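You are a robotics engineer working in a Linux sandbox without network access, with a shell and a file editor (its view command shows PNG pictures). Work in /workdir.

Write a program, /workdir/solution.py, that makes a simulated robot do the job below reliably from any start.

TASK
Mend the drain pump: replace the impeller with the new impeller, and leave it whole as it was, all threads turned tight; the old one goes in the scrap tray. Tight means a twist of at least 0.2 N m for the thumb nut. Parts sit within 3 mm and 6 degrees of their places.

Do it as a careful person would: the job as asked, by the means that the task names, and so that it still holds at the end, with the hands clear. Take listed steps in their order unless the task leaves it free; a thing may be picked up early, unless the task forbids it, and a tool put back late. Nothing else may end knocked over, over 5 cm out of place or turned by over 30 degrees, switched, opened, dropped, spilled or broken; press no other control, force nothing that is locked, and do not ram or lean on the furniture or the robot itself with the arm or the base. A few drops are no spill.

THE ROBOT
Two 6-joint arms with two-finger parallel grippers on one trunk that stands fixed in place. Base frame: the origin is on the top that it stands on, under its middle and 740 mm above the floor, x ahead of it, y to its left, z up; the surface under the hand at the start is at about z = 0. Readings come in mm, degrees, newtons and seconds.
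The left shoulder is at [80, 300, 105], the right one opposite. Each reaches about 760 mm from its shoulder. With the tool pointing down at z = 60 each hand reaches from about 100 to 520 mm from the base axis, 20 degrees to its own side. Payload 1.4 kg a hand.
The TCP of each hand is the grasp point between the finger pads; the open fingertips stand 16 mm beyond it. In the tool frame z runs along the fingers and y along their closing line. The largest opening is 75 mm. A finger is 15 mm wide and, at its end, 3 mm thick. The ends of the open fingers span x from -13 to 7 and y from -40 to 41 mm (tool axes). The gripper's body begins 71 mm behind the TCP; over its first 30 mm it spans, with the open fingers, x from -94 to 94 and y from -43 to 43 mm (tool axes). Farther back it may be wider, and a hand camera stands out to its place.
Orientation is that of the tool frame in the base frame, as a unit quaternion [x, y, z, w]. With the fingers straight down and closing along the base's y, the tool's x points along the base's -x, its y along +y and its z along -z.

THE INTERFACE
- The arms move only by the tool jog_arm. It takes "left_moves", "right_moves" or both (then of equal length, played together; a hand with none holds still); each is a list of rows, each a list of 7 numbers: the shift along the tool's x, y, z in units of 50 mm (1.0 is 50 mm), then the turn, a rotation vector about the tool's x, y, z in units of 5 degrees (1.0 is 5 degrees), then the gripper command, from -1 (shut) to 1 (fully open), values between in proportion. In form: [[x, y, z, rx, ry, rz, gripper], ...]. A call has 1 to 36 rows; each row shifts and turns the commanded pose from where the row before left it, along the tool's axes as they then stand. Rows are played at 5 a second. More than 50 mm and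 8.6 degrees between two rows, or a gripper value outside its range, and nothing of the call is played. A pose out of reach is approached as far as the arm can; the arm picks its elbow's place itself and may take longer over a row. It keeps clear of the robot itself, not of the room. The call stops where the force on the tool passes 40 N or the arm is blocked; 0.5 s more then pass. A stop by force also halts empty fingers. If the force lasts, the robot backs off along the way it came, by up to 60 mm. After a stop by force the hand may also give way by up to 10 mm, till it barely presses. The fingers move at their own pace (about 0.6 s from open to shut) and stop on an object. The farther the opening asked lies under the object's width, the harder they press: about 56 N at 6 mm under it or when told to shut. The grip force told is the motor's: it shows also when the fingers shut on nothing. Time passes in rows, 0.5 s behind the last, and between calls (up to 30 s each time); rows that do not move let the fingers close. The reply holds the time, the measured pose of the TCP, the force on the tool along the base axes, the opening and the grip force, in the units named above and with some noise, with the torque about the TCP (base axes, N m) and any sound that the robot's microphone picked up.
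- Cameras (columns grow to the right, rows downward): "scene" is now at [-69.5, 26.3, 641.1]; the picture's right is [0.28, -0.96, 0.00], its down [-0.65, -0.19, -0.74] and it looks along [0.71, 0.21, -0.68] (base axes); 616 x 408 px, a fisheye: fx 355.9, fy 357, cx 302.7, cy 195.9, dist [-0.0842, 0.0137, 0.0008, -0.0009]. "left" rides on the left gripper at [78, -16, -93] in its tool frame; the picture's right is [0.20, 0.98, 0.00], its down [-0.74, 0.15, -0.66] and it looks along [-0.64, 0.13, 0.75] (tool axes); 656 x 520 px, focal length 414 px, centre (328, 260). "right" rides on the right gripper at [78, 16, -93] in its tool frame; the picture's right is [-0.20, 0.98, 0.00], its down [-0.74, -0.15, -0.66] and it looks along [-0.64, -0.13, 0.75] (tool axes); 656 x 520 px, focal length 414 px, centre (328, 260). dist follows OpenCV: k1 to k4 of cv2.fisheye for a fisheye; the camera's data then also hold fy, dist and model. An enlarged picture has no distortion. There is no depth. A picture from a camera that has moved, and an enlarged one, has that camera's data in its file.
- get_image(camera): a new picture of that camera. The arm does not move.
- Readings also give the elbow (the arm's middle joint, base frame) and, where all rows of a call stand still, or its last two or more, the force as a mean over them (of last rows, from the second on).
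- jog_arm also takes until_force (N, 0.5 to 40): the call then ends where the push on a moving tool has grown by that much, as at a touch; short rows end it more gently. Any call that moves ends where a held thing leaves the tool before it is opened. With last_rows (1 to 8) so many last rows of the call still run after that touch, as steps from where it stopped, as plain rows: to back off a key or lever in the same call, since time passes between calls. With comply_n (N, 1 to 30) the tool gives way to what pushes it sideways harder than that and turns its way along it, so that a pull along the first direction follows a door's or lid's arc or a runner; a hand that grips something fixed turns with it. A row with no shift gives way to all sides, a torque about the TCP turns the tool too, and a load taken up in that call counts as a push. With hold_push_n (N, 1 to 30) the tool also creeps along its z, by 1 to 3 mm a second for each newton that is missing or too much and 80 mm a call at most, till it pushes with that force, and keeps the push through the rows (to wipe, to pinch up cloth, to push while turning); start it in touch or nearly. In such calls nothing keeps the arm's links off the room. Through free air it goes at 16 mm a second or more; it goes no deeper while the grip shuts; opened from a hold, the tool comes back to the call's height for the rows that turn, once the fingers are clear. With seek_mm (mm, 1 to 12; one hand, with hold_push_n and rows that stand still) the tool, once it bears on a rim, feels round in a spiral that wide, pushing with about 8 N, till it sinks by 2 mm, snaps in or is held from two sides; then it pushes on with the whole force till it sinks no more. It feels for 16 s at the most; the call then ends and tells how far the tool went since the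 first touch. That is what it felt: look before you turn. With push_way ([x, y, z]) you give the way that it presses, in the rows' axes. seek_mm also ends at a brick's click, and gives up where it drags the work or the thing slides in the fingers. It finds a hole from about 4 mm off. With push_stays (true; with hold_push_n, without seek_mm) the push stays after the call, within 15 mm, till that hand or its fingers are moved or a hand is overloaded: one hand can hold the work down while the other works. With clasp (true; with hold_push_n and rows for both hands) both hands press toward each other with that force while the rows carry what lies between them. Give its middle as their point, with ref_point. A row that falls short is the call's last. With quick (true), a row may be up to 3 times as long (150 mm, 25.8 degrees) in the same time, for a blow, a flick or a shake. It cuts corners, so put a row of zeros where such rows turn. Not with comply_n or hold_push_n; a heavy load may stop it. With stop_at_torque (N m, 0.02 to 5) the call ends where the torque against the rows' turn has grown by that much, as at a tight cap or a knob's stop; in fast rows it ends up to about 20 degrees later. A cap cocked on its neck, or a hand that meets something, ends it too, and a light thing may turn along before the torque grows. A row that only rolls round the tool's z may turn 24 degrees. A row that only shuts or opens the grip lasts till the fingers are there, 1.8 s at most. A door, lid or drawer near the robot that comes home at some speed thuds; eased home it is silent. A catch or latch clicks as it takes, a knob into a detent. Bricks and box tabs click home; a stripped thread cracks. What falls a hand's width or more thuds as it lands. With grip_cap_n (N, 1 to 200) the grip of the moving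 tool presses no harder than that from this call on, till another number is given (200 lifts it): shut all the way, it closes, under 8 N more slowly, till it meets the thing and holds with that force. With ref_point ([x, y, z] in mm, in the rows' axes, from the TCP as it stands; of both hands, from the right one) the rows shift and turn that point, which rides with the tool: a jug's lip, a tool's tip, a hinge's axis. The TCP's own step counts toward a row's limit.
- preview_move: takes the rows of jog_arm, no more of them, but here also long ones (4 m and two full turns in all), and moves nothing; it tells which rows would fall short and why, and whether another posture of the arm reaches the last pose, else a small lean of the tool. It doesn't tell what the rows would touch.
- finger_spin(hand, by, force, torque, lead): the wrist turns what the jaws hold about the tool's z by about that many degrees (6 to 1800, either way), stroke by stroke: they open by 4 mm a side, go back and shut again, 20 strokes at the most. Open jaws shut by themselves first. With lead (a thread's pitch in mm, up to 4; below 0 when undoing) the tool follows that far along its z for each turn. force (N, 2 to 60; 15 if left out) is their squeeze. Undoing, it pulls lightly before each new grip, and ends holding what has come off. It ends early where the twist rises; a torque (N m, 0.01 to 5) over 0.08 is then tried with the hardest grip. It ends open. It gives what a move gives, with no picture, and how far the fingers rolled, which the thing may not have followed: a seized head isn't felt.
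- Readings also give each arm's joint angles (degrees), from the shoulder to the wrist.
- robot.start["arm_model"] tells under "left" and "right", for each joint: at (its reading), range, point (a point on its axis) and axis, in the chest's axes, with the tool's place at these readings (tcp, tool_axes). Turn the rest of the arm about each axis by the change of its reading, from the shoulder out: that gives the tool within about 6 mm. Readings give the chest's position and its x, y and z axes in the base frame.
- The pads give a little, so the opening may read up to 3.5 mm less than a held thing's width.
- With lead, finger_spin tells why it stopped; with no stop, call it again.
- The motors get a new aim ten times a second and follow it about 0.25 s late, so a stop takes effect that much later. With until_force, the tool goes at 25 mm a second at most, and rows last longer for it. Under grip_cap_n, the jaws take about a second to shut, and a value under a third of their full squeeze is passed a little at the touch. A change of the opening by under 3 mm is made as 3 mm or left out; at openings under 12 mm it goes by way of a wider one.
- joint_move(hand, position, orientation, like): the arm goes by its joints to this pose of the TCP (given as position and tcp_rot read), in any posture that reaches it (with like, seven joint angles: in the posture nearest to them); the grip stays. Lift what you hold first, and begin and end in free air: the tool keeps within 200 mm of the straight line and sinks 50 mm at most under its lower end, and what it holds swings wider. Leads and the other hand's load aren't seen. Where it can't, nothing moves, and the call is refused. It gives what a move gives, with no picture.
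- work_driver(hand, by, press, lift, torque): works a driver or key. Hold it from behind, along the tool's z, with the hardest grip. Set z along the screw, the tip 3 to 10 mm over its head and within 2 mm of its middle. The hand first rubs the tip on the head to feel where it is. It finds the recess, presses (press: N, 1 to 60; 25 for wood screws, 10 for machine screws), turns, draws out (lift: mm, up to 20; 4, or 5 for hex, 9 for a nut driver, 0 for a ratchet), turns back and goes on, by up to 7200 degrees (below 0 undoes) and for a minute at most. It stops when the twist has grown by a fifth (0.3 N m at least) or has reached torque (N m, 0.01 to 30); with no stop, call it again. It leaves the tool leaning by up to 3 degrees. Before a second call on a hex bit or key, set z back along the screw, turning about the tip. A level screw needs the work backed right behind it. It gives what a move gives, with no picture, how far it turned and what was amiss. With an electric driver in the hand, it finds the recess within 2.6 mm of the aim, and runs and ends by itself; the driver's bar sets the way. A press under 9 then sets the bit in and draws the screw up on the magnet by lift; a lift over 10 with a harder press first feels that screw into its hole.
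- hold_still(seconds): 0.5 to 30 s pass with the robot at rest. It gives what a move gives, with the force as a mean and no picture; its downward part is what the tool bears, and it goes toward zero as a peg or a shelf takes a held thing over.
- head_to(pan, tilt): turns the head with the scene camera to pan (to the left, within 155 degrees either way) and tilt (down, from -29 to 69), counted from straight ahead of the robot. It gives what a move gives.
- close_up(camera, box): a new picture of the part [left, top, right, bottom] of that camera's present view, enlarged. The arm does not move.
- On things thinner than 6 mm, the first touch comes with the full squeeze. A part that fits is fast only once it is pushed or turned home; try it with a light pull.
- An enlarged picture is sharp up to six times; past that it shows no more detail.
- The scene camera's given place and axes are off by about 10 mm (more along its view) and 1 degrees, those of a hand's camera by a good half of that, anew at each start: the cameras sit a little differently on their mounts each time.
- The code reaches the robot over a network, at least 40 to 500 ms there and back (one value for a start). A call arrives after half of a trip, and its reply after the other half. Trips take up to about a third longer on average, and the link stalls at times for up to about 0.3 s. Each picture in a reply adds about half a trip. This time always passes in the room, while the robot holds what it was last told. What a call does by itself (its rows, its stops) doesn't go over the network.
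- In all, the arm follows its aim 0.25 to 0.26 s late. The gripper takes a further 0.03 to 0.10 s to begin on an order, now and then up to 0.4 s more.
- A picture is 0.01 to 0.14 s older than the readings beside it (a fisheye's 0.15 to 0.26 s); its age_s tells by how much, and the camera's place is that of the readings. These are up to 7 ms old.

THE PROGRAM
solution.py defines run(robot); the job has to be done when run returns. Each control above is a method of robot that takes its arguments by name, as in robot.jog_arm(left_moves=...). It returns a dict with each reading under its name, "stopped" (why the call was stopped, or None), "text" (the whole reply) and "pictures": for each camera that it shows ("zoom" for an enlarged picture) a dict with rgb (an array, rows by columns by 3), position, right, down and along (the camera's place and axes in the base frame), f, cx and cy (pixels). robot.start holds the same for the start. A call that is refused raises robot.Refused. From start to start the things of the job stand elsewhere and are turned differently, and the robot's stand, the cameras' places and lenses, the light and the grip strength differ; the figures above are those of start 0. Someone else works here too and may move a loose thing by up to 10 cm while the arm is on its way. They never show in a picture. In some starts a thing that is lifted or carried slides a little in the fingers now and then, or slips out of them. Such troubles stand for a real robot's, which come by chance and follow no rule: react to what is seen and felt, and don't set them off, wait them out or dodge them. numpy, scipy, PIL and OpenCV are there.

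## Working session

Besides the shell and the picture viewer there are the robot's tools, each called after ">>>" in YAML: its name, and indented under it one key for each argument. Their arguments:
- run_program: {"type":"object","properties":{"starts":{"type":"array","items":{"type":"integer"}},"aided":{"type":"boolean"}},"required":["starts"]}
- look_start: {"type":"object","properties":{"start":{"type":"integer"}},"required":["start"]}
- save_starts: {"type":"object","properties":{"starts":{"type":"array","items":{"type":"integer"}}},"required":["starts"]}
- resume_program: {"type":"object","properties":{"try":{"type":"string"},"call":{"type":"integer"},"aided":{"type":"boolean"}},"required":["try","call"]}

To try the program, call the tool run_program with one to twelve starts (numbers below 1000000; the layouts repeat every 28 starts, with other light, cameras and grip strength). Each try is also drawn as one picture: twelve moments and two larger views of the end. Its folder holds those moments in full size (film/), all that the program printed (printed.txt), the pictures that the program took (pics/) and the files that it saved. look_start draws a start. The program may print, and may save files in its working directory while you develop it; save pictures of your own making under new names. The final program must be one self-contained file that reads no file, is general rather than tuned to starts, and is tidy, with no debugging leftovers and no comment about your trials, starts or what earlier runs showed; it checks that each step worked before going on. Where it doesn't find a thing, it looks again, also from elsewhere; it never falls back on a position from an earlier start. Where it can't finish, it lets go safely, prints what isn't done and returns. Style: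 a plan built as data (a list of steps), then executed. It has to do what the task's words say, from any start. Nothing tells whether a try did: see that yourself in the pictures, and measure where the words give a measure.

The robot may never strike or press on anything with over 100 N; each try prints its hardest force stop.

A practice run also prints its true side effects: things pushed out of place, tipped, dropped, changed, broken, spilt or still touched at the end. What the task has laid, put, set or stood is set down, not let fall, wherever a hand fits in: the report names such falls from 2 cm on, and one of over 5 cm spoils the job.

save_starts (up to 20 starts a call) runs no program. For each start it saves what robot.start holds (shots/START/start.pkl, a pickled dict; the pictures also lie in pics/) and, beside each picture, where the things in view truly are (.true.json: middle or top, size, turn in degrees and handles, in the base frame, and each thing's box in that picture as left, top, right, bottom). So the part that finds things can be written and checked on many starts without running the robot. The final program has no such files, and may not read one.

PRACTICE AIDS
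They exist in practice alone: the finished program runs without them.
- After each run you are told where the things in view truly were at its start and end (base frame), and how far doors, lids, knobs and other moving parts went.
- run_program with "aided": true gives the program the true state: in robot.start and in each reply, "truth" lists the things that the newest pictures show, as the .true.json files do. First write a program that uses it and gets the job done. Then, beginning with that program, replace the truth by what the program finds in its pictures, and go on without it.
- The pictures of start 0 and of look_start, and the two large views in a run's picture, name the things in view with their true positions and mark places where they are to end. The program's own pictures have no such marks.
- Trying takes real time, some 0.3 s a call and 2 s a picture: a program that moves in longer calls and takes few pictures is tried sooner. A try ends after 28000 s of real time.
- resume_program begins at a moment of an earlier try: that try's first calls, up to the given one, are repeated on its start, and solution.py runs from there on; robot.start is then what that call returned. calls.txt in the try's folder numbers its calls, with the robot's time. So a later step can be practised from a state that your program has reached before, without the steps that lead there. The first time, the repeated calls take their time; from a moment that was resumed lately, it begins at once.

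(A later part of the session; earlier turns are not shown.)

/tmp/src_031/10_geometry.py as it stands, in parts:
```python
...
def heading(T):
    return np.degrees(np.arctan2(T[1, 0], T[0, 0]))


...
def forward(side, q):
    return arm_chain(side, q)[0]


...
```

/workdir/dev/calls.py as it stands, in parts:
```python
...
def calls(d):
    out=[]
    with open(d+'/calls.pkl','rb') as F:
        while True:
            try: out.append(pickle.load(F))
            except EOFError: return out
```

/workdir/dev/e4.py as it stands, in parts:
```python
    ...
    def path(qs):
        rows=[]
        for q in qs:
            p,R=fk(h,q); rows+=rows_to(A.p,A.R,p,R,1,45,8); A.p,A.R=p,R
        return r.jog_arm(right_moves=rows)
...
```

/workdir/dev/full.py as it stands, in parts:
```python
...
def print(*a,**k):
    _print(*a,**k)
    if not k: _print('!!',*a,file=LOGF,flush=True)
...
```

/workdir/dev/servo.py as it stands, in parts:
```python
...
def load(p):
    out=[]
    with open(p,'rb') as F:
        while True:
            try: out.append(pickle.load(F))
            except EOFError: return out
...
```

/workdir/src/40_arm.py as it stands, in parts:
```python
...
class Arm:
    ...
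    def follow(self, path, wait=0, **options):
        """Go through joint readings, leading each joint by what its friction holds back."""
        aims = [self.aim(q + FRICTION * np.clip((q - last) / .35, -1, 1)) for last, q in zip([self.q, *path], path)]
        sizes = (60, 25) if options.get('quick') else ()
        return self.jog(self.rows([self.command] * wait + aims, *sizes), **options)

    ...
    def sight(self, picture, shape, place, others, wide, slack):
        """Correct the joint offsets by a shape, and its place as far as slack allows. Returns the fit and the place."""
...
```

```bash
cd /workdir && sed -n 1086,1330p runs/032_start5/log.txt | cut -c1-250 | grep -v -E "get_image|> gauge"
```

```text
==== STEP 13 fit lint chamber at call 491 t760.0 wall 1559
  > choose_grasp lint chamber  
  < choose_grasp ['left', (array([-8.,  0., 26.]), 180)]
  > come_down left lint chamber 
#492 t768.5 jog_ar l n32 [253.8, 392.7, 78.2] F [-0.3, -0.5, 0.9] [-0.08, -0.08, -0.03] w 74.7 0.0 
   fit 493.1 sight score 0.81 n 364 moved [ 0.14  1.88  0.3   0.36  0.11 -0.37] sd [0.3  0.16 0.28 0.35 0.24 0.19] 0.4s
#494 t769.9 jog_ar l n2 [253.3, 391.8, 56.7] F [1.4, 0.5, 2.2] [-0.04, 0.1, -0.01] w 74.7 0.0 
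   fit 495.1 sight score 0.84 n 477 moved [-0.46 -1.67 -0.63  0.   -0.18  0.31] sd [0.22 0.1  0.17 0.23 0.15 0.11] 0.3s
#496 t772.0 jog_ar l n5 [253.8, 391.4, 22.5] F [0.0, 1.2, 2.2] [-0.06, 0.09, -0.01] w 74.7 0.1 
   fit 497.1 sight score 0.69 n 651 moved [-0.52  0.07 -0.09  0.01 -0.36  0.24] sd [0.13 0.08 0.09 0.16 0.09 0.07] 0.8s
   fit 497.2 sight score 0.69 n 651 moved [-0.53  0.07 -0.09  0.   -0.36  0.24] sd [0.13 0.08 0.09 0.16 0.09 0.07] 3.5s
#498 t775.6 jog_ar l n1 [252.5, 390.2, 22.8] F [-1.5, 0.9, -0.3] [0.0, -0.03, -0.05] w 74.7 0.0 
#499 t776.4 jog_ar l n1 [252.7, 389.6, 22.4] F [-3.2, 1.1, -0.5] [-0.02, -0.04, -0.05] w 74.7 0.0 
#500 t777.2 jog_ar l n1 [252.5, 389.2, 22.6] F [-2.4, 1.1, -1.1] [-0.03, -0.04, -0.03] w 74.7 0.0 
#501 t778.0 jog_ar l n1 [251.5, 388.3, 22.9] F [-1.0, 0.8, -2.1] [-0.01, -0.07, -0.06] w 74.7 0.1 
#502 t779.0 jog_ar l n1 [251.8, 388.4, 22.8] F [0.5, 0.5, -0.6] [0.05, -0.03, -0.02] w 54.9 55.4 
#503 t779.7 jog_ar l n1 [252.4, 390.9, 30.3] F [-0.3, -1.4, -4.0] [0.1, -0.08, 0.03] w 54.9 56.0 
  > lift_off left lint chamber 
#504 t781.5 jog_ar l n6 [252.2, 392.6, 75.9] F [-0.4, 0.1, -4.2] [0.04, -0.09, 0.04] w 54.9 55.7 
   fit 505.1 measure score 0.69 n 571 moved [ 0.36  1.39  0.44  0.28 -0.18 -0.01] sd [0.14 0.09 0.09 0.18 0.09 0.08] 0.9s
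   fit 505.2 measure score 0.69 n 571 moved [ 0.36  1.4   0.44  0.31 -0.18 -0.01] sd [0.14 0.09 0.09 0.19 0.09 0.08] 14.9s
  > choose_spin lint chamber  
  < choose_spin [np.float64(32.13473702201992), (array([250., 148.,  95.]), -90)]
  > carry lint chamber 
#506 t799.1 jog_ar l n36 [273.6, 231.5, 207.8] F [-2.3, -0.5, -1.2] [0.08, -0.17, 0.15] w 54.9 55.3 
#507 t800.9 jog_ar l n6 [268.7, 207.9, 193.0] F [0.4, 2.2, 0.8] [0.02, -0.06, 0.01] w 54.9 55.9 
   fit 508.1 sight score 0.73 n 137 moved [-2.59  3.57  1.17  1.    0.36 -0.8 ] sd [1.48 0.74 1.25 0.32 0.37 0.31] 0.3s
   fit 508.2 sight score 0.86 n 136 moved [-1.96  3.58  0.53  0.86  0.31 -0.65] sd [1.48 0.7  1.25 0.31 0.37 0.32] 1.9s
   fit 508.3 measure score 0.74 n 568 moved [ 0.25 -0.16  0.03 -0.07 -0.2  -0.17] sd [0.14 0.09 0.09 0.18 0.09 0.08] 0.7s
   fit 508.4 measure score 0.74 n 568 moved [ 0.26 -0.18  0.03 -0.07 -0.21 -0.2 ] sd [0.14 0.09 0.09 0.18 0.09 0.08] 24.0s
    miss [-50.97  19.91  75.98  -2.23  -1.65  41.46]
#509 t814.3 jog_ar l n10 [253.4, 160.8, 169.6] F [-2.3, 2.3, -1.6] [-0.04, 0.03, 0.06] w 54.9 55.8 
  > slip_on lint chamber 
   fit 510.1 sight score 0.00 n 0 moved [0. 0. 0. 0. 0. 0.] sd [4.75 5.54 3.73 0.97 0.83 0.84] 0.2s
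   fit 510.2 sight score 0.00 n 0 moved [0. 0. 0. 0. 0. 0.] sd [4.75 5.54 3.73 0.97 0.83 0.84] 0.8s
   fit 510.3 measure score 0.82 n 563 moved [-0.07  0.22  0.07  0.23  0.03  0.18] sd [0.14 0.08 0.09 0.18 0.08 0.07] 0.3s
    miss [-3.12  0.51 52.58 -0.13  0.29  0.  ]
!! fit lint chamber: the pump is not seen
  > recover
  > withdraw left
   fit 511.1 measure score 0.82 n 563 moved [-0.    0.02 -0.    0.01 -0.    0.  ] sd [0.15 0.08 0.09 0.18 0.08 0.07] 0.3s
  > withdraw right
  > choose_spin lint chamber  
  < choose_spin [np.float64(32.47599135547114), (array([250., 148.,  95.]), -90)]
  > carry lint chamber 
#512 t817.1 jog_ar l n1 [253.1, 160.6, 169.6] F [-3.0, 1.7, -4.3] [-0.02, -0.04, 0.0] w 54.9 55.9 
  > slip_on lint chamber 
   fit 513.1 sight score 0.83 n 12 moved [-0.13 -1.21 -0.41 -0.18  0.02  0.03] sd [2.4  0.76 2.34 0.44 0.55 0.79] 1.0s
   fit 513.2 measure score 0.81 n 563 moved [ 0.01 -0.01 -0.   -0.02  0.    0.  ] sd [0.15 0.08 0.09 0.18 0.08 0.07] 0.7s
    miss [-2.84  0.92 52.99  0.04  0.26 -0.08]
  > line_up lint chamber 
#514 t818.8 jog_ar l n1 [252.4, 160.9, 161.7] F [3.2, -0.4, 4.1] [0.07, 0.11, -0.02] w 54.9 55.8 
   fit 515.1 sight score 0.91 n 23 moved [ 1.28 -0.39 -0.26  0.03 -0.22 -0.04] sd [2.15 0.76 2.44 0.43 0.53 0.74] 1.3s
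   fit 515.2 measure score 0.82 n 570 moved [-0.09  0.    0.04  0.1   0.03 -0.05] sd [0.14 0.08 0.09 0.17 0.08 0.07] 1.4s
    miss [-3.92  0.22 45.35 -0.43  0.7  -0.12]
#516 t820.6 jog_ar l n1 [252.3, 160.9, 163.1] F [5.0, -3.4, 3.0] [0.04, 0.06, 0.03] w 54.9 56.5 
#517 t821.4 jog_ar l n1 [251.4, 159.7, 163.5] F [2.4, -0.1, 1.0] [0.04, 0.04, -0.03] w 54.9 56.0 
#518 t822.2 jog_ar l n1 [251.5, 159.8, 164.2] F [3.6, -1.3, 0.0] [0.07, 0.03, -0.04] w 54.9 55.5 
#519 t823.0 jog_ar l n1 [252.2, 158.6, 163.0] F [0.3, -0.1, 0.1] [-0.01, -0.01, -0.09] w 54.9 55.9 
   fit 520.1 sight score 1.00 n 13 moved [ 0.23 -0.23  0.08 -0.01 -0.04  0.  ] sd [2.38 0.81 2.61 0.45 0.54 0.78] 0.9s
   fit 520.2 measure score 0.83 n 564 moved [ 0.07  0.02 -0.03 -0.06 -0.02  0.05] sd [0.15 0.08 0.09 0.17 0.08 0.07] 0.8s
    miss [-1.53  0.66 46.65  0.59  0.05 -0.65]
#521 t824.7 jog_ar l n1 [252.2, 159.0, 163.5] F [2.3, -1.9, 1.4] [-0.01, -0.03, 0.0] w 54.9 56.4 
#522 t825.5 jog_ar l n1 [252.6, 159.7, 163.7] F [1.9, -2.9, 0.5] [-0.02, -0.11, 0.01] w 54.9 55.8 
#523 t826.4 jog_ar l n1 [252.2, 160.1, 165.1] F [3.7, -2.2, 2.5] [0.16, -0.01, -0.05] w 54.9 55.9 
#524 t827.2 jog_ar l n1 [251.5, 159.8, 165.0] F [0.4, 0.7, 1.3] [0.06, -0.04, -0.03] w 54.9 55.6 
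   fit 525.1 sight score 1.00 n 15 moved [-0.58  0.62 -0.55  0.09  0.05  0.08] sd [2.47 0.82 2.47 0.46 0.55 0.8 ] 1.0s
   fit 525.2 measure score 0.81 n 565 moved [-0.02  0.01  0.01  0.03  0.01 -0.  ] sd [0.15 0.08 0.09 0.18 0.08 0.07] 0.9s
    miss [-1.84 -0.27 49.28  0.83 -0.33 -0.19]
#526 t828.9 jog_ar l n1 [252.4, 160.0, 163.3] F [1.5, -1.3, 1.3] [0.01, 0.01, 0.04] w 54.9 55.5 
#527 t829.7 jog_ar l n1 [252.5, 159.9, 163.3] F [0.1, -0.5, 0.3] [-0.03, -0.06, 0.0] w 54.9 55.9 
#528 t830.5 jog_ar l n1 [251.7, 159.3, 163.2] F [1.3, -0.8, 0.2] [0.0, -0.02, -0.05] w 54.9 55.8 
#529 t831.3 jog_ar l n1 [251.5, 159.0, 163.1] F [1.4, 0.3, 0.0] [0.01, -0.02, -0.01] w 54.9 55.4 
   fit 530.1 sight score 0.94 n 18 moved [ 0.18 -0.09 -0.12  0.01 -0.04 -0.  ] sd [1.94 0.68 2.19 0.46 0.51 0.71] 1.6s
   fit 530.2 measure score 0.83 n 565 moved [ 0.02 -0.01  0.   -0.02 -0.01 -0.01] sd [0.15 0.08 0.09 0.18 0.08 0.07] 0.8s
    miss [-1.54 -0.25 47.44  0.56 -0.04 -0.54]
#531 t833.0 jog_ar l n1 [252.0, 159.9, 163.1] F [2.8, -2.5, 1.3] [0.08, -0.04, 0.0] w 54.9 55.5 
#532 t833.8 jog_ar l n1 [252.2, 159.9, 163.1] F [0.9, -2.3, 1.3] [0.08, 0.03, 0.04] w 54.9 56.1 
#533 t834.6 jog_ar l n1 [252.1, 159.8, 164.3] F [0.3, -1.6, -0.4] [0.05, 0.06, 0.02] w 54.9 55.7 
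#534 t835.4 jog_ar l n1 [251.2, 160.0, 163.0] F [-0.9, -1.2, 1.0] [0.04, -0.12, 0.07] w 54.9 55.7 
   fit 535.1 sight score 0.95 n 20 moved [-0.1  -0.18 -0.21 -0.03  0.01  0.03] sd [1.83 0.66 2.1  0.46 0.5  0.7 ] 0.3s
   fit 535.2 measure score 0.82 n 563 moved [-0.02  0.01 -0.    0.05  0.01 -0.01] sd [0.15 0.08 0.1  0.18 0.08 0.07] 0.5s
    miss [-1.79 -0.78 47.59  0.6  -0.29 -0.02]
#536 t837.1 jog_ar l n1 [253.6, 160.1, 154.5] F [-1.0, -0.8, 1.3] [0.06, -0.07, 0.08] w 54.9 55.6 
#537 t837.9 jog_ar l n1 [252.6, 160.0, 147.9] F [3.1, -2.7, 1.3] [0.13, 0.1, 0.07] w 54.9 55.7 
#538 t838.7 jog_ar l n1 [252.7, 160.3, 144.3] F [2.0, -2.4, 1.6] [0.12, 0.06, 0.03] w 54.9 55.6 
#539 t839.5 jog_ar l n1 [252.5, 159.8, 139.8] F [2.7, -2.0, 1.3] [0.05, 0.09, 0.0] w 54.9 55.6 
#540 t840.3 jog_ar l n1 [252.5, 159.8, 130.0] F [3.2, -2.7, 1.9] [0.08, 0.1, 0.03] w 54.9 55.9 
#541 t841.1 jog_ar l n1 [252.4, 160.3, 120.5] F [1.6, -2.7, 3.2] [0.08, 0.11, 0.06] w 54.9 56.2 
#542 t841.9 jog_ar l n1 [252.6, 159.7, 117.1] F [-1.8, 0.4, 0.2] [-0.1, 0.07, -0.04] w 54.9 55.9 
#543 t842.7 jog_ar l n1 [252.6, 159.5, 117.0] F [2.9, -1.7, 7.0] [0.08, 0.22, -0.02] w 54.9 55.7 
   fit 544.1 sight score 0.60 n 102 moved [-0.61  0.47 -0.25 -0.07  0.21 -0.45] sd [0.55 0.35 0.43 0.15 0.25 0.18] 0.8s
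   fit 544.2 sight score 0.80 n 106 moved [ 1.    1.24  0.56 -0.25 -0.2   0.39] sd [0.37 0.24 0.37 0.11 0.18 0.15] 7.5s
   fit 544.3 measure score 0.79 n 496 moved [-0.14 -0.06  0.15  0.11  0.12 -0.18] sd [0.15 0.09 0.1  0.19 0.11 0.08] 0.9s
    miss [-2.04 -0.36  1.24  0.75 -0.02 -0.57]
  > let_go lint chamber  pump
#545 t847.8 jog_ar l n1 [253.1, 160.2, 117.2] F [-0.2, -2.9, 1.2] [0.23, 0.06, 0.1] w 54.9 55.9 
#546 t848.7 jog_ar l n1 [252.8, 160.6, 116.9] F [0.8, -0.8, 0.8] [-0.02, 0.03, 0.02] w 75.0 0.0 
#547 t850.3 jog_ar l n5 [254.7, 164.6, 169.3] F [-2.9, 0.1, -3.4] [-0.05, -0.07, 0.02] w 75.0 0.0 
  > check_seat left  lint chamber 
   fit 548.1 sight score 0.82 n 93 moved [-0.68 -1.14  1.05 -0.04 -0.01  0.1 ] sd [0.68 0.23 0.62 0.12 0.19 0.21] 1.0s
   fit 548.2 measure score 0.84 n 348 moved [-1.18  0.22 -0.48  0.01 -0.07 -0.44] sd [0.26 0.11 0.24 0.24 0.2  0.18] 0.7s
  < seat True 0.0 [([250.0, 158.0, 112.0], -90.0)]
   BELIEF [('pump', [250.5, 148.3, 0.0], -90), ('scrap tra', [231.4, -130.2, 0.0], -112), ('leaflet', [421.9, 12.4, 0.0], -82), ('new impel', [250.5, 148.3, 64.0], -150), ('old impel', [231.8, -130.9, 4.0], -53), ('volute', [250.5, 148.3, 65.0], -90)
   offsets [array([-0.34, -0.91,  0.34, -0.2 , -2.  , -1.82]), array([-2.08, -0.02, -0.05,  2.99, -1.58,  2.9 ])]
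   TRUTH [('seal ring', [251.0, 150.0, 63.0], -90.0, 0), ('pump volute', [251.0, 144.0, 80.0], -90.0, 0), ('lint chamber', [250.0, 158.0, 112.0], -90.0, 0), ('new impeller', [250.0, 150.0, 76.0], -90.0, 0), ('thumb nut', [129.0, 116.0, 8.0], -93.0, 0
==== STEP 14 run down first thumb nut at call 548 t850.3 wall 1758
  > choose_grasp first thumb nut  
  < choose_grasp ['left', (array([ 6., -2., 23.]), -20)]
  > come_down left first thumb nut 
#549 t856.6 jog_ar l n15 [137.4, 123.2, 77.3] F [0.4, -3.5, 1.2] [-0.07, -0.17, -0.1] w 41.9 0.1 
   fit 550.1 sight score 0.28 n 110 moved [-0.91  0.58  0.47 -0.03  0.06  0.  ] sd [1.19 0.45 2.45 0.65 0.88 4.1 ] 0.1s
   fit 550.2 sight score 0.84 n 112 moved [ 3.53 -0.35 -0.7   0.09 -0.18  0.01] sd [0.52 0.21 0.85 0.59 0.62 4.1 ] 1.4s
#551 t858.5 jog_ar l n3 [135.5, 125.1, 36.8] F [2.1, -2.6, 2.8] [0.13, 0.05, -0.03] w 41.9 0.2 
   fit 552.1 sight score 0.77 n 147 moved [-0.48  0.84  0.62  0.12  0.22 -0.06] sd [0.46 0.15 0.51 0.45 0.45 1.  ] 0.1s
#553 t859.7 jog_ar l n2 [135.6, 124.7, 20.2] F [-0.2, -1.8, 2.1] [0.06, -0.13, 0.02] w 41.9 0.0 
   fit 554.1 sight score 0.76 n 164 moved [-0.1  -0.11  0.46 -0.01  0.25  0.05] sd [0.41 0.14 0.37 0.43 0.41 1.04] 0.1s
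#555 t860.7 jog_ar l n1 [136.4, 122.3, 23.7] F [1.8, -3.1, 1.7] [0.08, 0.0, 0.01] w 41.9 0.0 
#556 t861.5 jog_ar l n1 [135.9, 122.9, 22.1] F [1.1, 0.5, 1.6] [0.02, -0.01, 0.0] w 41.9 0.1 
#557 t862.3 jog_ar l n1 [136.2, 122.0, 22.6] F [1.1, -2.8, 1.3] [0.09, -0.01, 0.0] w 41.9 0.1 
#558 t863.1 jog_ar l n1 [135.6, 123.5, 22.7] F [0.7, -0.3, -0.4] [-0.02, -0.04, 0.03] w 41.9 0.0 
#559 t864.1 jog_ar l n1 [135.4, 123.4, 22.7] F [0.6, 0.3, -0.3] [-0.02, -0.02, 0.0] w 24.2 55.5 
#560 t864.9 jog_ar l n1 [135.9, 128.4, 30.2] F [-1.8, 0.3, -3.1] [-0.05, -0.11, 0.04] w 24.2 55.9 
  > lift_off left first thumb nut 
#561 t866.7 jog_ar l n6 [137.0, 128.8, 75.2] F [1.9, 1.6, -4.2] [-0.08, -0.05, -0.05] w 24.2 55.7 
   fit 562.1 measure score 0.64 n 112 moved [-0.47 -0.2   0.16 -0.21  0.21  0.  ] sd [0.61 0.24 0.53 0.77 0.64 1.  ] 0.1s
   fit 562.2 measure score 0.69 n 112 moved [-2.12  0.12 -1.04  0.84  2.86  3.94] sd [0.78 0.35 0.66 1.55 1.22 3.  ] 1.0s
  > choose_spin first thumb nut  
  < choose_spin [np.float64(18.353387311824495), (array([251., 194., 125.]), 170)]
  > carry first thumb nut 
#563 t873.4 jog_ar l n23 [256.6, 146.0, 179.7] F [3.4, -4.1, 3.5] [0.08, 0.01, -0.02] w 24.2 55.8 
   fit 564.1 sight score 0.78 n 205 moved [-4.27  2.21  0.51  0.34  0.55  0.56] sd [0.65 0.7  0.35 0.31 0.29 0.27] 0.8s
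   fit 564.2 measure score 0.68 n 111 moved [ 0.18  0.08  0.24  0.03  0.07 -0.  ] sd [0.61 0.22 0.53 0.76 0.64 1.  ] 0.1s
   fit 564.3 measure score 0.68 n 111 moved [ 0.19  0.08  0.25  0.06  0.08 -0.  ] sd [0.75 0.29 0.62 1.1  0.84 3.  ] 1.7s
    miss [  60.81   11.57   34.2    10.18    3.44 -115.3 ]
#565 t876.2 jog_ar l n4 [246.2, 207.0, 170.8] F [-1.1, -0.4, -0.8] [-0.06, -0.06, -0.1] w 24.2 55.4 
  > slip_on first thumb nut 
   fit 566.1 sight score 0.70 n 452 moved [ 1.49 -0.57 -2.06 -0.31 -0.55 -0.62] sd [0.18 0.22 0.25 0.11 0.08 0.11] 1.1s
   fit 566.2 sight score 0.71 n 452 moved [ 1.5  -0.57 -2.06 -0.31 -0.55 -0.62] sd [0.18 0.22 0.25 0.11 0.08 0.11] 5.6s
   fit 566.3 measure score 0.70 n 111 moved [ 0.01 -0.11  0.08 -0.27  0.06 -0.  ] sd [0.64 0.23 0.56 0.8  0.66 1.  ] 0.1s
   fit 566.4 measure score 0.70 n 111 moved [-0.07 -0.24  0.01 -0.86  0.18 -0.  ] sd [0.77 0.3  0.64 1.14 0.85 3.  ] 0.8s
    miss [ -3.84  -0.61  25.82  -0.88   0.84 -99.45]
  > line_up first thumb nut 
#567 t882.3 jog_ar l n2 [247.3, 206.9, 161.0] F [-2.4, -0.6, -1.4] [0.08, -0.09, 0.08] w 24.2 55.6 
   fit 568.1 sight score 0.74 n 459 moved [ 0.94 -0.34  0.04 -0.12 -0.14 -0.25] sd [0.15 0.17 0.21 0.09 0.07 0.1 ] 1.8s
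   fit 568.2 sight score 0.74 n 459 moved [ 0.94 -0.34  0.05 -0.12 -0.14 -0.25] sd [0.15 0.17 0.22 0.09 0.07 0.1 ] 8.4s
   fit 568.3 measure score 0.71 n 111 moved [-0.06 -0.07 -0.06 -0.32  0.03 -0.  ] sd [0.64 0.23 0.56 0.78 0.65 1.  ] 0.1s
   fit 568.4 measure score 0.70 n 111 moved [-0.11 -0.17 -0.08 -0.82  0.11 -0.  ] sd [0.77 0.3  0.64 1.1  0.85 3.  ] 1.4s
    miss [ -4.32   0.35  16.14  -0.67   0.52 -99.91]
#569 t888.5 jog_ar l n1 [246.9, 206.9, 162.4] F [1.6, -0.3, 0.2] [0.05, 0.06, 0.02] w 24.2 55.2 
#570 t889.3 jog_ar l n1 [246.4, 206.0, 163.9] F [3.5, -1.1, 1.7] [0.06, 0.06, -0.08] w 24.2 55.4 
#571 t890.1 jog_ar l n1 [245.8, 205.3, 163.4] F [0.5, 1.7, 0.3] [0.05, 0.0, -0.06] w 24.2 55.7 
#572 t890.9 jog_ar l n1 [245.7, 204.9, 163.2] F [1.2, 0.9, -0.1] [-0.01, -0.02, -0.03] w 24.2 55.9 
   fit 573.1 sight score 0.75 n 453 moved [-0.37  0.32 -0.34 -0.03  0.06  0.01] sd [0.16 0.19 0.22 0.1  0.07 0.1 ] 0.7s
   fit 573.2 measure score 0.69 n 110 moved [-0.04 -0.05 -0.04 -0.14  0.13 -0.  ] sd [0.64 0.24 0.55 0.77 0.64 1.  ] 0.1s
   fit 573.3 measure score 0.68 n 112 moved [-0.66  0.03 -0.5  -0.13  0.99 -4.  ] sd [0.81 0.28 0.67 1.17 1.04 3.  ] 1.3s
    miss [ -2.83  -0.81  18.73   0.51   1.2  -99.98]
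#574 t893.4 jog_ar l n1 [246.5, 205.3, 162.4] F [0.1, -0.4, 1.2] [0.03, 0.05, 0.02] w 24.2 55.8 
#575 t894.2 jog_ar l n1 [246.9, 205.5, 162.5] F [1.9, -1.4, 2.9] [0.01, 0.01, -0.01] w 24.2 56.2 
#576 t895.0 jog_ar l n1 [246.8, 205.5, 162.4] F [2.0, -1.2, 0.9] [0.02, 0.0, 0.06] w 24.2 55.6 
#577 t895.8 jog_ar l n1 [246.7, 205.3, 162.4] F [1.5, -0.1, 1.5] [0.01, -0.04, -0.02] w 24.2 55.2 
   fit 578.1 sight score 0.75 n 452 moved [ 0.3   0.    0.07 -0.06 -0.08 -0.  ] sd [0.15 0.19 0.21 0.09 0.07 0.1 ] 0.7s
   fit 578.2 measure score 0.67 n 109 moved [-0.06 -0.02 -0.05 -0.1   0.09 -0.  ] sd [0.63 0.24 0.55 0.76 0.64 1.  ] 0.1s
   fit 578.3 measure score 0.68 n 109 moved [-0.52  0.05 -0.38  0.07  0.71  4.01] sd [0.8  0.32 0.67 1.13 0.98 3.  ] 0.7s
    miss [  -2.56   -0.23   17.88    0.44    1.25 -100.01]
#579 t898.3 jog_ar l n1 [247.0, 205.5, 162.4] F [-0.1, -1.8, 0.3] [0.07, 0.01, 0.09] w 24.2 55.4 
#580 t899.1 jog_ar l n1 [246.6, 206.4, 162.1] F [-0.4, -1.1, 0.6] [0.06, -0.02, -0.01] w 24.2 55.7 
#581 t899.9 jog_ar l n1 [246.6, 206.0, 162.8] F [5.2, -2.5, 2.9] [0.06, 0.01, -0.02] w 24.2 55.8 
#582 t900.7 jog_ar l n1 [246.7, 205.5, 162.8] F [0.9, -0.8, 0.9] [0.08, 0.05, -0.02] w 24.2 55.6 
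   fit 583.1 sight score 0.75 n 454 moved [-0.03 -0.53 -0.04 -0.08 -0.   -0.03] sd [0.15 0.2  0.21 0.1  0.07 0.1 ] 0.8s
   fit 583.2 sight score 0.75 n 454 moved [-0.03 -0.53 -0.04 -0.09 -0.01 -0.03] sd [0.15 0.19 0.21 0.1  0.07 0.1 ] 6.6s
   fit 583.3 measure score 0.68 n 110 moved [ 0.01  0.01  0.   -0.02  0.06 -0.  ] sd [0.63 0.24 0.55 0.77 0.65 1.  ] 0.1s
   fit 583.4 measure score 0.69 n 111 moved [-0.75  0.16 -0.56  0.26  1.19 -3.98] sd [0.84 0.29 0.69 1.23 1.16 3.  ] 1.7s
    miss [ -3.     0.4   18.43   1.23   1.71 -99.75]
#584 t907.2 jog_ar l n1 [246.7, 205.9, 162.5] F [0.4, -0.1, 0.7] [0.02, 0.04, -0.01] w 24.2 55.5 
#585 t908.0 jog_ar l n1 [247.0, 205.8, 162.6] F [1.6, -0.4, 0.6] [0.04, 0.02, 0.0] w 24.2 55.4 
#586 t908.8 jog_ar l n1 [246.9, 205.8, 162.5] F [1.9, -0.7, 0.8] [0.02, -0.02, 0.02] w 24.2 55.6 
#587 t909.6 jog_ar l n1 [246.2, 205.5, 161.7] F [3.2, -2.2, 1.9] [0.09, 0.0, -0.03] w 24.2 55.2 
   fit 588.1 sight score 0.76 n 454 moved [-0.11  0.45  0.27  0.07  0.01 -0.08] sd [0.15 0.19 0.21 0.09 0.07 0.1 ] 0.7s
   fit 588.2 measure score 0.68 n 109 moved [-0.13 -0.   -0.09 -0.03  0.06 -0.  ] sd [0.63 0.24 0.55 0.77 0.65 1.  ] 0.0s
   fit 588.3 measure score 0.69 n 110 moved [-0.17 -0.03 -0.11 -0.05  0.13  4.  ] sd [0.76 0.33 0.64 1.1  0.86 3.  ] 0.6s
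    miss [ -3.13  -0.19  16.96   1.13   1.68 -99.78]
#589 t912.0 jog_ar l n1 [248.0, 207.0, 158.2] F [-5.3, 0.3, 1.3] [-0.03, -0.17, 0.07] w 24.2 54.9 
#590 t912.9 jog_ar l n1 [247.8, 206.6, 158.2] F [0.8, -0.2, 7.0] [0.1, 0.05, 0.05] w 24.2 55.6 
#591 t913.6 jog_ar l n1 [247.7, 206.7, 158.0] F [0.7, -1.3, 10.6] [0.04, 0.05, 0.01] w 24.2 55.6 
#592 t914.4 jog_ar l n1 [247.5, 206.8, 157.7] F [-0.4, -0.3, 13.2] [0.02, 0.02, 0.03] w 24.2 55.6 
   fit 593.1 sight score 0.76 n 449 moved [ 0.38 -0.78 -0.68 -0.21  0.03  0.01] sd [0.15 0.2  0.2  0.1  0.07 0.1 ] 0.8s
   fit 593.2 measure score 0.67 n 111 moved [ 0.05 -0.01  0.12  0.    0.03 -0.  ] sd [0.62 0.24 0.54 0.76 0.65 1.  ] 0.1s
   fit 593.3 measure score 0.68 n 110 moved [ 0.06 -0.02  0.13 -0.    0.03  4.  ] sd [0.76 0.33 0.64 1.1  0.87 3.  ] 0.8s
    miss [ -3.86   0.91  13.78   1.6    1.07 -99.85]
  > line_up first thumb nut 
#594 t917.2 jog_ar l n1 [246.7, 206.5, 160.6] F [-4.1, 2.4, -5.5] [0.0, -0.13, -0.04] w 24.2 55.9 
   fit 595.1 sight score 0.74 n 454 moved [ 0.36  0.87  0.81  0.2  -0.07 -0.01] sd [0.14 0.16 0.21 0.09 0.06 0.09] 1.9s
   fit 595.2 sight score 0.74 n 454 moved [ 0.36  0.87  0.82  0.2  -0.07 -0.01] sd [0.14 0.16 0.21 0.08 0.06 0.09] 9.9s
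   fit 595.3 measure score 0.68 n 111 moved [ 0.01  0.02 -0.01 -0.16 -0.16 -0.  ] sd [0.62 0.24 0.54 0.77 0.66 1.  ] 0.1s
   fit 595.4 measure score 0.69 n 111 moved [ 0.17 -0.05  0.11 -0.41 -0.34 -0.  ] sd [0.77 0.31 0.63 1.11 0.86 3.  ] 1.1s
    miss [ -4.65  -0.69  15.55  -1.43  -0.07 -99.86]
#596 t923.7 jog_ar l n1 [247.0, 206.2, 163.2] F [0.1, 0.8, -1.0] [0.02, 0.02, -0.06] w 24.2 56.1 
#597 t924.5 jog_ar l n1 [247.5, 205.8, 163.9] F [1.8, 0.7, -0.3] [0.06, 0.0, 0.01] w 24.2 55.5 
```

```bash
cd /workdir && cat dev/lib.py dev/calls.py | head -80; cat > /tmp/a.py <<'E'
import sys; sys.path.insert(0,'/workdir/dev'); from replay import *
d='runs/032_start5'
S={s['n']:s for s in load(d+'/sight.pkl')}
for n,name,k,e in calls(d):
    if 563<=n<=595 and 'left_joint angles' in e: print(n,name,e['left_joint angles'], S[n]['offsets'] if n in S else '', S[n]['place'][:3,3] if n in S else '')
E
python /tmp/a.py
```

```text
import glob,sys
_src=''.join(open(f).read() for f in sorted(glob.glob('/workdir/src/*.py')))
exec(compile(_src,'src','exec'))
import pickle,time,os,json
from PIL import Image
np.set_printoptions(precision=2,suppress=True,linewidth=200)
def overlay(pic,edges_at,T,scale=1):
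    im=cv2.resize((255*(pic.rgb/255.)**.8).astype('uint8'),None,fx=scale,fy=scale,interpolation=cv2.INTER_CUBIC)
    e=edges_at(T)
    if len(e.points):
        g,w=pic.match(e,2); ok=(norm(g-e.pixels,1)<1)&(w>0)
        for p,o in zip(e.pixels,ok): cv2.circle(im,tuple(int(x) for x in ((p+.5)*scale-.5)*16),12,(0,255,0) if o else (255,0,255),-1,cv2.LINE_AA,4)
    return im
def view(path):
    d=pickle.load(open(path,'rb')); p=Picture(d['data']); p.camera=d['camera']; p.hidden=d['hidden']; p.d=d; return p
def loadpic(png):
    d=json.load(open(png[:-4]+'.json')); d['rgb']=np.array(Image.open(png).convert('RGB')); return d
def sheet(ims,out,cols=3):
    h=max(i.shape[0] for i in ims); w=max(i.shape[1] for i in ims); M=np.zeros((h*((len(ims)+cols-1)//cols),w*cols,3),'uint8')
    for k,i in enumerate(ims): M[k//cols*h:k//cols*h+i.shape[0],k%cols*w:k%cols*w+i.shape[1]]=i
    Image.fromarray(M).save(out)
import pickle
def calls(d):
    out=[]
    with open(d+'/calls.pkl','rb') as F:
        while True:
            try: out.append(pickle.load(F))
            except EOFError: return out
563 jog_arm [40.3, -11.4, 0.0, 102.1, 70.4, 92.4, -3.9]  
565 jog_arm [28.9, -11.9, 0.0, 103.9, 78.6, 93.0, 0.0]  
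567 jog_arm [28.1, -12.3, 0.0, 106.5, 76.2, 91.8, -1.3]  
569 jog_arm [28.3, -13.0, 0.0, 106.6, 76.1, 91.9, -1.3]  
570 jog_arm [28.5, -13.4, 0.0, 106.6, 76.0, 91.9, -1.1]  
571 jog_arm [28.8, -13.3, 0.0, 106.7, 76.0, 91.9, -1.0]  
572 jog_arm [28.9, -13.3, 0.0, 106.7, 76.0, 91.9, -1.0]  
574 jog_arm [28.7, -13.1, 0.0, 106.7, 75.9, 92.0, -1.0]  
575 jog_arm [28.6, -13.1, 0.0, 106.7, 75.8, 91.9, -1.0]  
576 jog_arm [28.6, -13.1, 0.0, 106.7, 75.9, 91.9, -1.0]  
577 jog_arm [28.6, -13.1, 0.0, 106.7, 75.8, 91.9, -1.0]  
579 jog_arm [28.5, -13.1, 0.0, 106.7, 75.8, 91.9, -1.1]  
580 jog_arm [28.3, -13.2, 0.0, 106.9, 75.8, 91.8, -1.1]  
581 jog_arm [28.4, -13.7, 0.0, 107.1, 75.4, 91.8, -1.0]  
582 jog_arm [28.5, -13.7, 0.0, 107.1, 75.4, 91.9, -1.0]  
584 jog_arm [28.5, -13.7, 0.0, 107.1, 75.4, 91.9, -1.0]  
585 jog_arm [28.5, -13.7, 0.0, 107.1, 75.3, 91.9, -1.0]  
586 jog_arm [28.4, -13.7, 0.0, 107.1, 75.3, 91.8, -1.0]  
587 jog_arm [28.5, -13.7, 0.0, 107.4, 75.3, 91.8, -1.0]  
589 jog_arm [27.8, -12.4, 0.0, 107.2, 75.5, 91.5, -1.5]  
590 jog_arm [27.5, -12.4, 0.0, 107.2, 75.5, 90.9, -1.8]  
591 jog_arm [27.6, -13.0, 0.0, 107.6, 75.0, 90.9, -1.8]  
592 jog_arm [27.6, -13.8, 0.0, 108.3, 74.3, 90.9, -1.8]  
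594 jog_arm [27.7, -11.5, 0.0, 105.9, 77.0, 90.9, -1.8]  
```

```bash
cd /workdir && cat > /tmp/a.py <<'E'
import sys; sys.path.insert(0,'/workdir/dev'); from replay import *
d='runs/032_start5'
for s in load(d+'/sight.pkl'):
    if 540<=s['n']<=600: print(s['n'],s['offsets'],s['place'][:3,3],heading(s['place']),s['solids'])
for f in load(d+'/follow.pkl'):
    if 563<=f['n']<=595: print(f['n'],f['who'],forward('left',f['path'][-1])[:3,3],forward('left',f['q'])[:3,3],f['path'][-1],f['q'])
E
python /tmp/a.py
```

```text
544 [-0.52 -1.11  0.26  0.16 -2.01 -1.73] [250.46 148.26   0.  ] -90.30611635372658 28
548 [-0.34 -0.91  0.34 -0.2  -2.   -1.82] [250.46 148.26   0.  ] -90.30611635372658 28
550 [-0.59 -0.96  0.22 -0.16 -2.12 -1.87] [130.85 113.64   0.  ] 89.8901821578674 3
552 [-0.65 -0.77  0.23 -0.19 -1.93 -1.9 ] [130.76 113.7    0.  ] 89.89017622770845 3
554 [-0.38 -0.53  0.16 -0.13 -1.71 -1.82] [130.76 113.88   0.  ] 89.89014928574764 3
564 [-0.13 -0.5   0.24 -0.39 -2.58 -2.03] [250.46 148.26   0.  ] -90.30611635372658 37
566 [ 0.49 -0.54 -0.32  0.2  -1.75 -0.93] [250.46 148.26   0.  ] -90.30611635372658 37
568 [ 0.52 -0.66 -0.24  0.27 -1.38 -0.62] [250.46 148.26   0.  ] -90.30611635372658 37
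573 [ 0.32 -0.75 -0.23  0.3  -1.42 -0.6 ] [250.46 148.26   0.  ] -90.30611635372658 37
578 [ 0.52 -0.8  -0.2   0.29 -1.43 -0.55] [250.46 148.26   0.  ] -90.30611635372658 37
583 [ 0.43 -0.81 -0.2   0.25 -1.38 -0.51] [250.46 148.26   0.  ] -90.30611635372658 37
588 [ 0.49 -0.81 -0.13  0.25 -1.26 -0.38] [250.46 148.26   0.  ] -90.30611635372658 37
593 [ 0.63 -0.98 -0.15  0.23 -1.21 -0.48] [250.46 148.26   0.  ] -90.30611635372658 37
595 [ 0.41 -0.89 -0.05  0.2  -1.28 -0.51] [250.46 148.26   0.  ] -90.30611635372658 37
600 [ 0.29 -0.92 -0.1   0.15 -1.38 -0.48] [250.46 148.26   0.  ] -90.30611635372658 37
563 travel [253.57 141.48 181.79] [256.6 146.  179.7] [ 41.39 -11.53 101.71  70.52  92.42  -2.65] [ 40.33 -11.36 102.02  70.48  92.34  -3.98]
565 travel [245.95 203.39 172.51] [246.2 207.  170.8] [ 29.74 -11.95 103.52  78.59  93.13   0.95] [ 28.95 -11.94 103.93  78.6   93.04   0.09]
567 line [246.79 203.71 162.82] [247.3 206.9 161. ] [ 28.9  -12.24 105.97  76.39  91.98  -0.31] [ 28.15 -12.26 106.41  76.26  91.82  -1.3 ]
589 line [247.93 204.56 154.65] [248.  207.  158.2] [ 28.55 -11.59 107.36  75.23  91.79  -1.06] [ 27.8  -12.31 107.09  75.55  91.43  -1.63]
590 lower [247.18 203.4  154.14] [247.8 206.6 158.2] [ 28.13 -12.18 107.9   74.66  90.71  -1.31] [ 27.55 -12.3  107.07  75.56  90.92  -1.82]
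591 lower [247.12 203.43 150.14] [247.7 206.7 158. ] [ 28.13 -12.31 108.92  73.77  90.71  -1.31] [ 27.58 -12.97 107.63  74.98  90.96  -1.81]
592 lower [247.31 203.38 146.13] [247.5 206.8 157.7] [ 28.15 -12.43 109.93  72.82  90.75  -1.3 ] [ 27.51 -13.7  108.25  74.35  90.89  -1.79]
594 line [246.9  202.87 162.9 ] [246.7 206.5 160.6] [ 28.22 -11.73 105.54  76.74  90.65  -1.16] [ 27.71 -11.46 105.88  76.96  90.93  -1.77]
```

```bash
cd /workdir && cat > /tmp/a.py <<'E'
import sys; sys.path.insert(0,'/workdir/dev'); from replay import *
d='runs/032_start5'
for n,name,k,e in calls(d):
    if 549<=n<=563 and name=='jog_arm': print(n,[l for l in e['text'].split('\n') if not l.startswith(('t:','right_','chest','head','left_f','left_m','left_e','left_w','left_g','left_t'))], np.array(k['left_moves'])[-1])
for f in load(d+'/follow.pkl'):
    if 480<=f['n']<=600: print(f['n'],f['who'],f['cmd']-f['q'])
E
python /tmp/a.py
```

```text
549 ['left_position: [137.4, 123.2, 77.3]', 'left_joint angles: [70.7, -15.4, 0.0, 127.8, 61.0, 85.8, -37.5]', "left joints allow a turn about the tool's z of: [80.0, -170.0]"] [ 0.37 -0.21  0.22  0.67  0.85 -0.48  0.12]
551 ['left_position: [135.5, 125.1, 36.8]', 'left_joint angles: [71.1, -13.4, 0.0, 135.9, 51.1, 85.9, -37.4]', "left joints allow a turn about the tool's z of: [80.0, -170.0]"] [ 0.02 -0.01  0.26 -0.   -0.01  0.02  0.12]
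553 ['left_position: [135.6, 124.7, 20.2]', 'left_joint angles: [71.0, -11.8, 0.0, 138.7, 46.6, 85.7, -37.4]', "left joints allow a turn about the tool's z of: [80.0, -170.0]"] [-0.02  0.    0.15  0.   -0.06  0.    0.12]
555 ['left_position: [136.4, 122.3, 23.7]', 'left_joint angles: [71.0, -13.2, 0.0, 138.9, 46.3, 85.8, -37.4]', "left joints allow a turn about the tool's z of: [80.0, -170.0]"] [-0.07  0.06 -0.11 -0.31 -0.29  0.06  0.12]
556 ['left_position: [135.9, 122.9, 22.1]', 'left_joint angles: [71.1, -13.2, 0.0, 139.2, 46.1, 85.8, -37.4]', "left joints allow a turn about the tool's z of: [80.0, -170.0]"] [ 0.01 -0.01  0.05  0.08  0.09 -0.02  0.12]
557 ['left_position: [136.2, 122.0, 22.6]', 'left_joint angles: [71.1, -13.3, 0.0, 139.2, 45.9, 85.7, -37.6]', "left joints allow a turn about the tool's z of: [80.0, -170.0]"] [-0.03  0.   -0.02 -0.12 -0.15  0.08  0.12]
558 ['left_position: [135.6, 123.5, 22.7]', 'left_joint angles: [71.2, -13.8, 0.0, 139.5, 45.9, 85.8, -37.6]', "left joints allow a turn about the tool's z of: [80.0, -170.0]"] [ 0.04 -0.04 -0.01  0.12  0.1  -0.01  0.12]
559 ['left_position: [135.4, 123.4, 22.7]', 'left_joint angles: [71.1, -13.8, 0.0, 139.5, 45.9, 85.7, -37.6]', "left joints allow a turn about the tool's z of: [80.0, -170.0]"] [ 0.    0.    0.    0.    0.    0.   -0.59]
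560 ['left_position: [135.9, 128.4, 30.2]', 'left_joint angles: [70.6, -15.2, 0.0, 138.7, 48.6, 85.7, -38.0]', "left joints allow a turn about the tool's z of: [80.0, -170.0]"] [ 0.    0.05 -0.27 -0.13 -0.1  -0.02 -0.59]
561 ['left_position: [137.0, 128.8, 75.2]', 'left_joint angles: [70.3, -18.1, 0.0, 130.2, 59.9, 85.7, -38.5]', "left joints allow a turn about the tool's z of: [80.0, -170.0]"] [-0.04  0.01 -0.15  0.01  0.01 -0.   -0.59]
563 ['left_position: [256.6, 146.0, 179.7]', 'left_joint angles: [40.3, -11.4, 0.0, 102.1, 70.4, 92.4, -3.9]', "left joints allow a turn about the tool's z of: [120.0, -130.0]"] [ 0.24  0.22 -0.01 -0.17  0.49 -0.69 -0.59]
480 lower [ 0.78 -0.49  0.63 -1.05 -0.05  0.68]
481 lower [ 0.68 -0.11  0.15 -0.49 -0.05  0.61]
482 lower [ 0.77 -0.1   0.35 -0.69 -0.03  0.63]
483 lower [ 0.66 -0.01  0.28 -0.58 -0.02  0.49]
484 lower [ 0.52  0.24  0.51 -0.85 -0.13  0.63]
485 lower [ 0.85  0.54  1.01 -1.44  0.14  0.75]
486 lower [ 0.84  1.41  1.31 -1.88  0.12  0.81]
490 line [ 0.92  0.75 -0.95  0.41  0.05  0.97]
492 travel [ 0.37 -0.13  0.84  1.01  0.48  1.39]
494 line [ 0.61 -0.03  0.73 -0.07  0.01  0.8 ]
496 line [ 0.7  -0.02  0.73 -0.13  0.12  1.09]
503 pull [ 0.57 -1.12 -0.47  1.11 -0.06  0.68]
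504 line [ 0.83 -1.03 -0.65  1.32  0.02  1.13]
507 travel [ 1.28  0.19  0.17  0.22 -0.23  0.65]
509 travel [ 0.97  0.5  -0.11 -0.09 -0.35  0.46]
512 travel [ 0.79  0.24 -1.15  0.2  -0.15  0.93]
514 line [ 0.88 -0.57  0.11 -0.76 -0.13  1.09]
536 line [ 0.44  0.48 -0.09 -0.01  0.18  0.36]
537 lower [ 0.73 -0.74  0.1  -0.44  0.22  0.76]
538 lower [ 0.93 -0.39  0.03 -0.36  0.36  0.89]
539 lower [ 0.66 -0.27  0.12 -0.43  0.39  0.86]
540 lower [ 0.77 -0.61  0.01 -0.23  0.35  0.78]
541 lower [ 0.94 -0.08  0.01 -0.26  0.47  0.86]
542 lower [ 0.65  0.2   0.22 -0.33  0.3   0.83]
543 lower [ 0.9   0.44  0.77 -0.84  0.44  0.96]
547 line [ 1.07  0.84 -1.31  0.74  0.16  1.02]
549 travel [ 0.56  1.19  0.13  0.04 -0.52  1.16]
551 line [ 0.36  0.92 -0.03 -0.7  -0.17  0.36]
553 line [ 0.52  0.59  0.06 -0.57 -0.4   0.5 ]
560 pull [ 0.6   0.   -1.34  0.38  0.07  0.52]
561 line [ 0.62  0.5  -1.68  0.64 -0.05  0.99]
563 travel [ 0.76 -0.37  0.25  0.65  0.06  1.73]
565 travel [ 0.49 -0.21  0.15  0.58  0.07  1.26]
567 line [ 0.73 -0.22  0.11 -0.46 -0.34  0.75]
589 line [ 0.76  1.32  0.27 -0.32  0.36  0.57]
590 lower [ 0.87  0.35  1.38 -1.5  -0.71  0.87]
591 lower [ 0.86  0.65  1.84 -1.8  -0.55  0.9 ]
592 lower [ 0.94  1.87  2.23 -2.13 -0.44  0.89]
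594 line [ 0.81  0.33 -0.89  0.38 -0.61  1.01]
```

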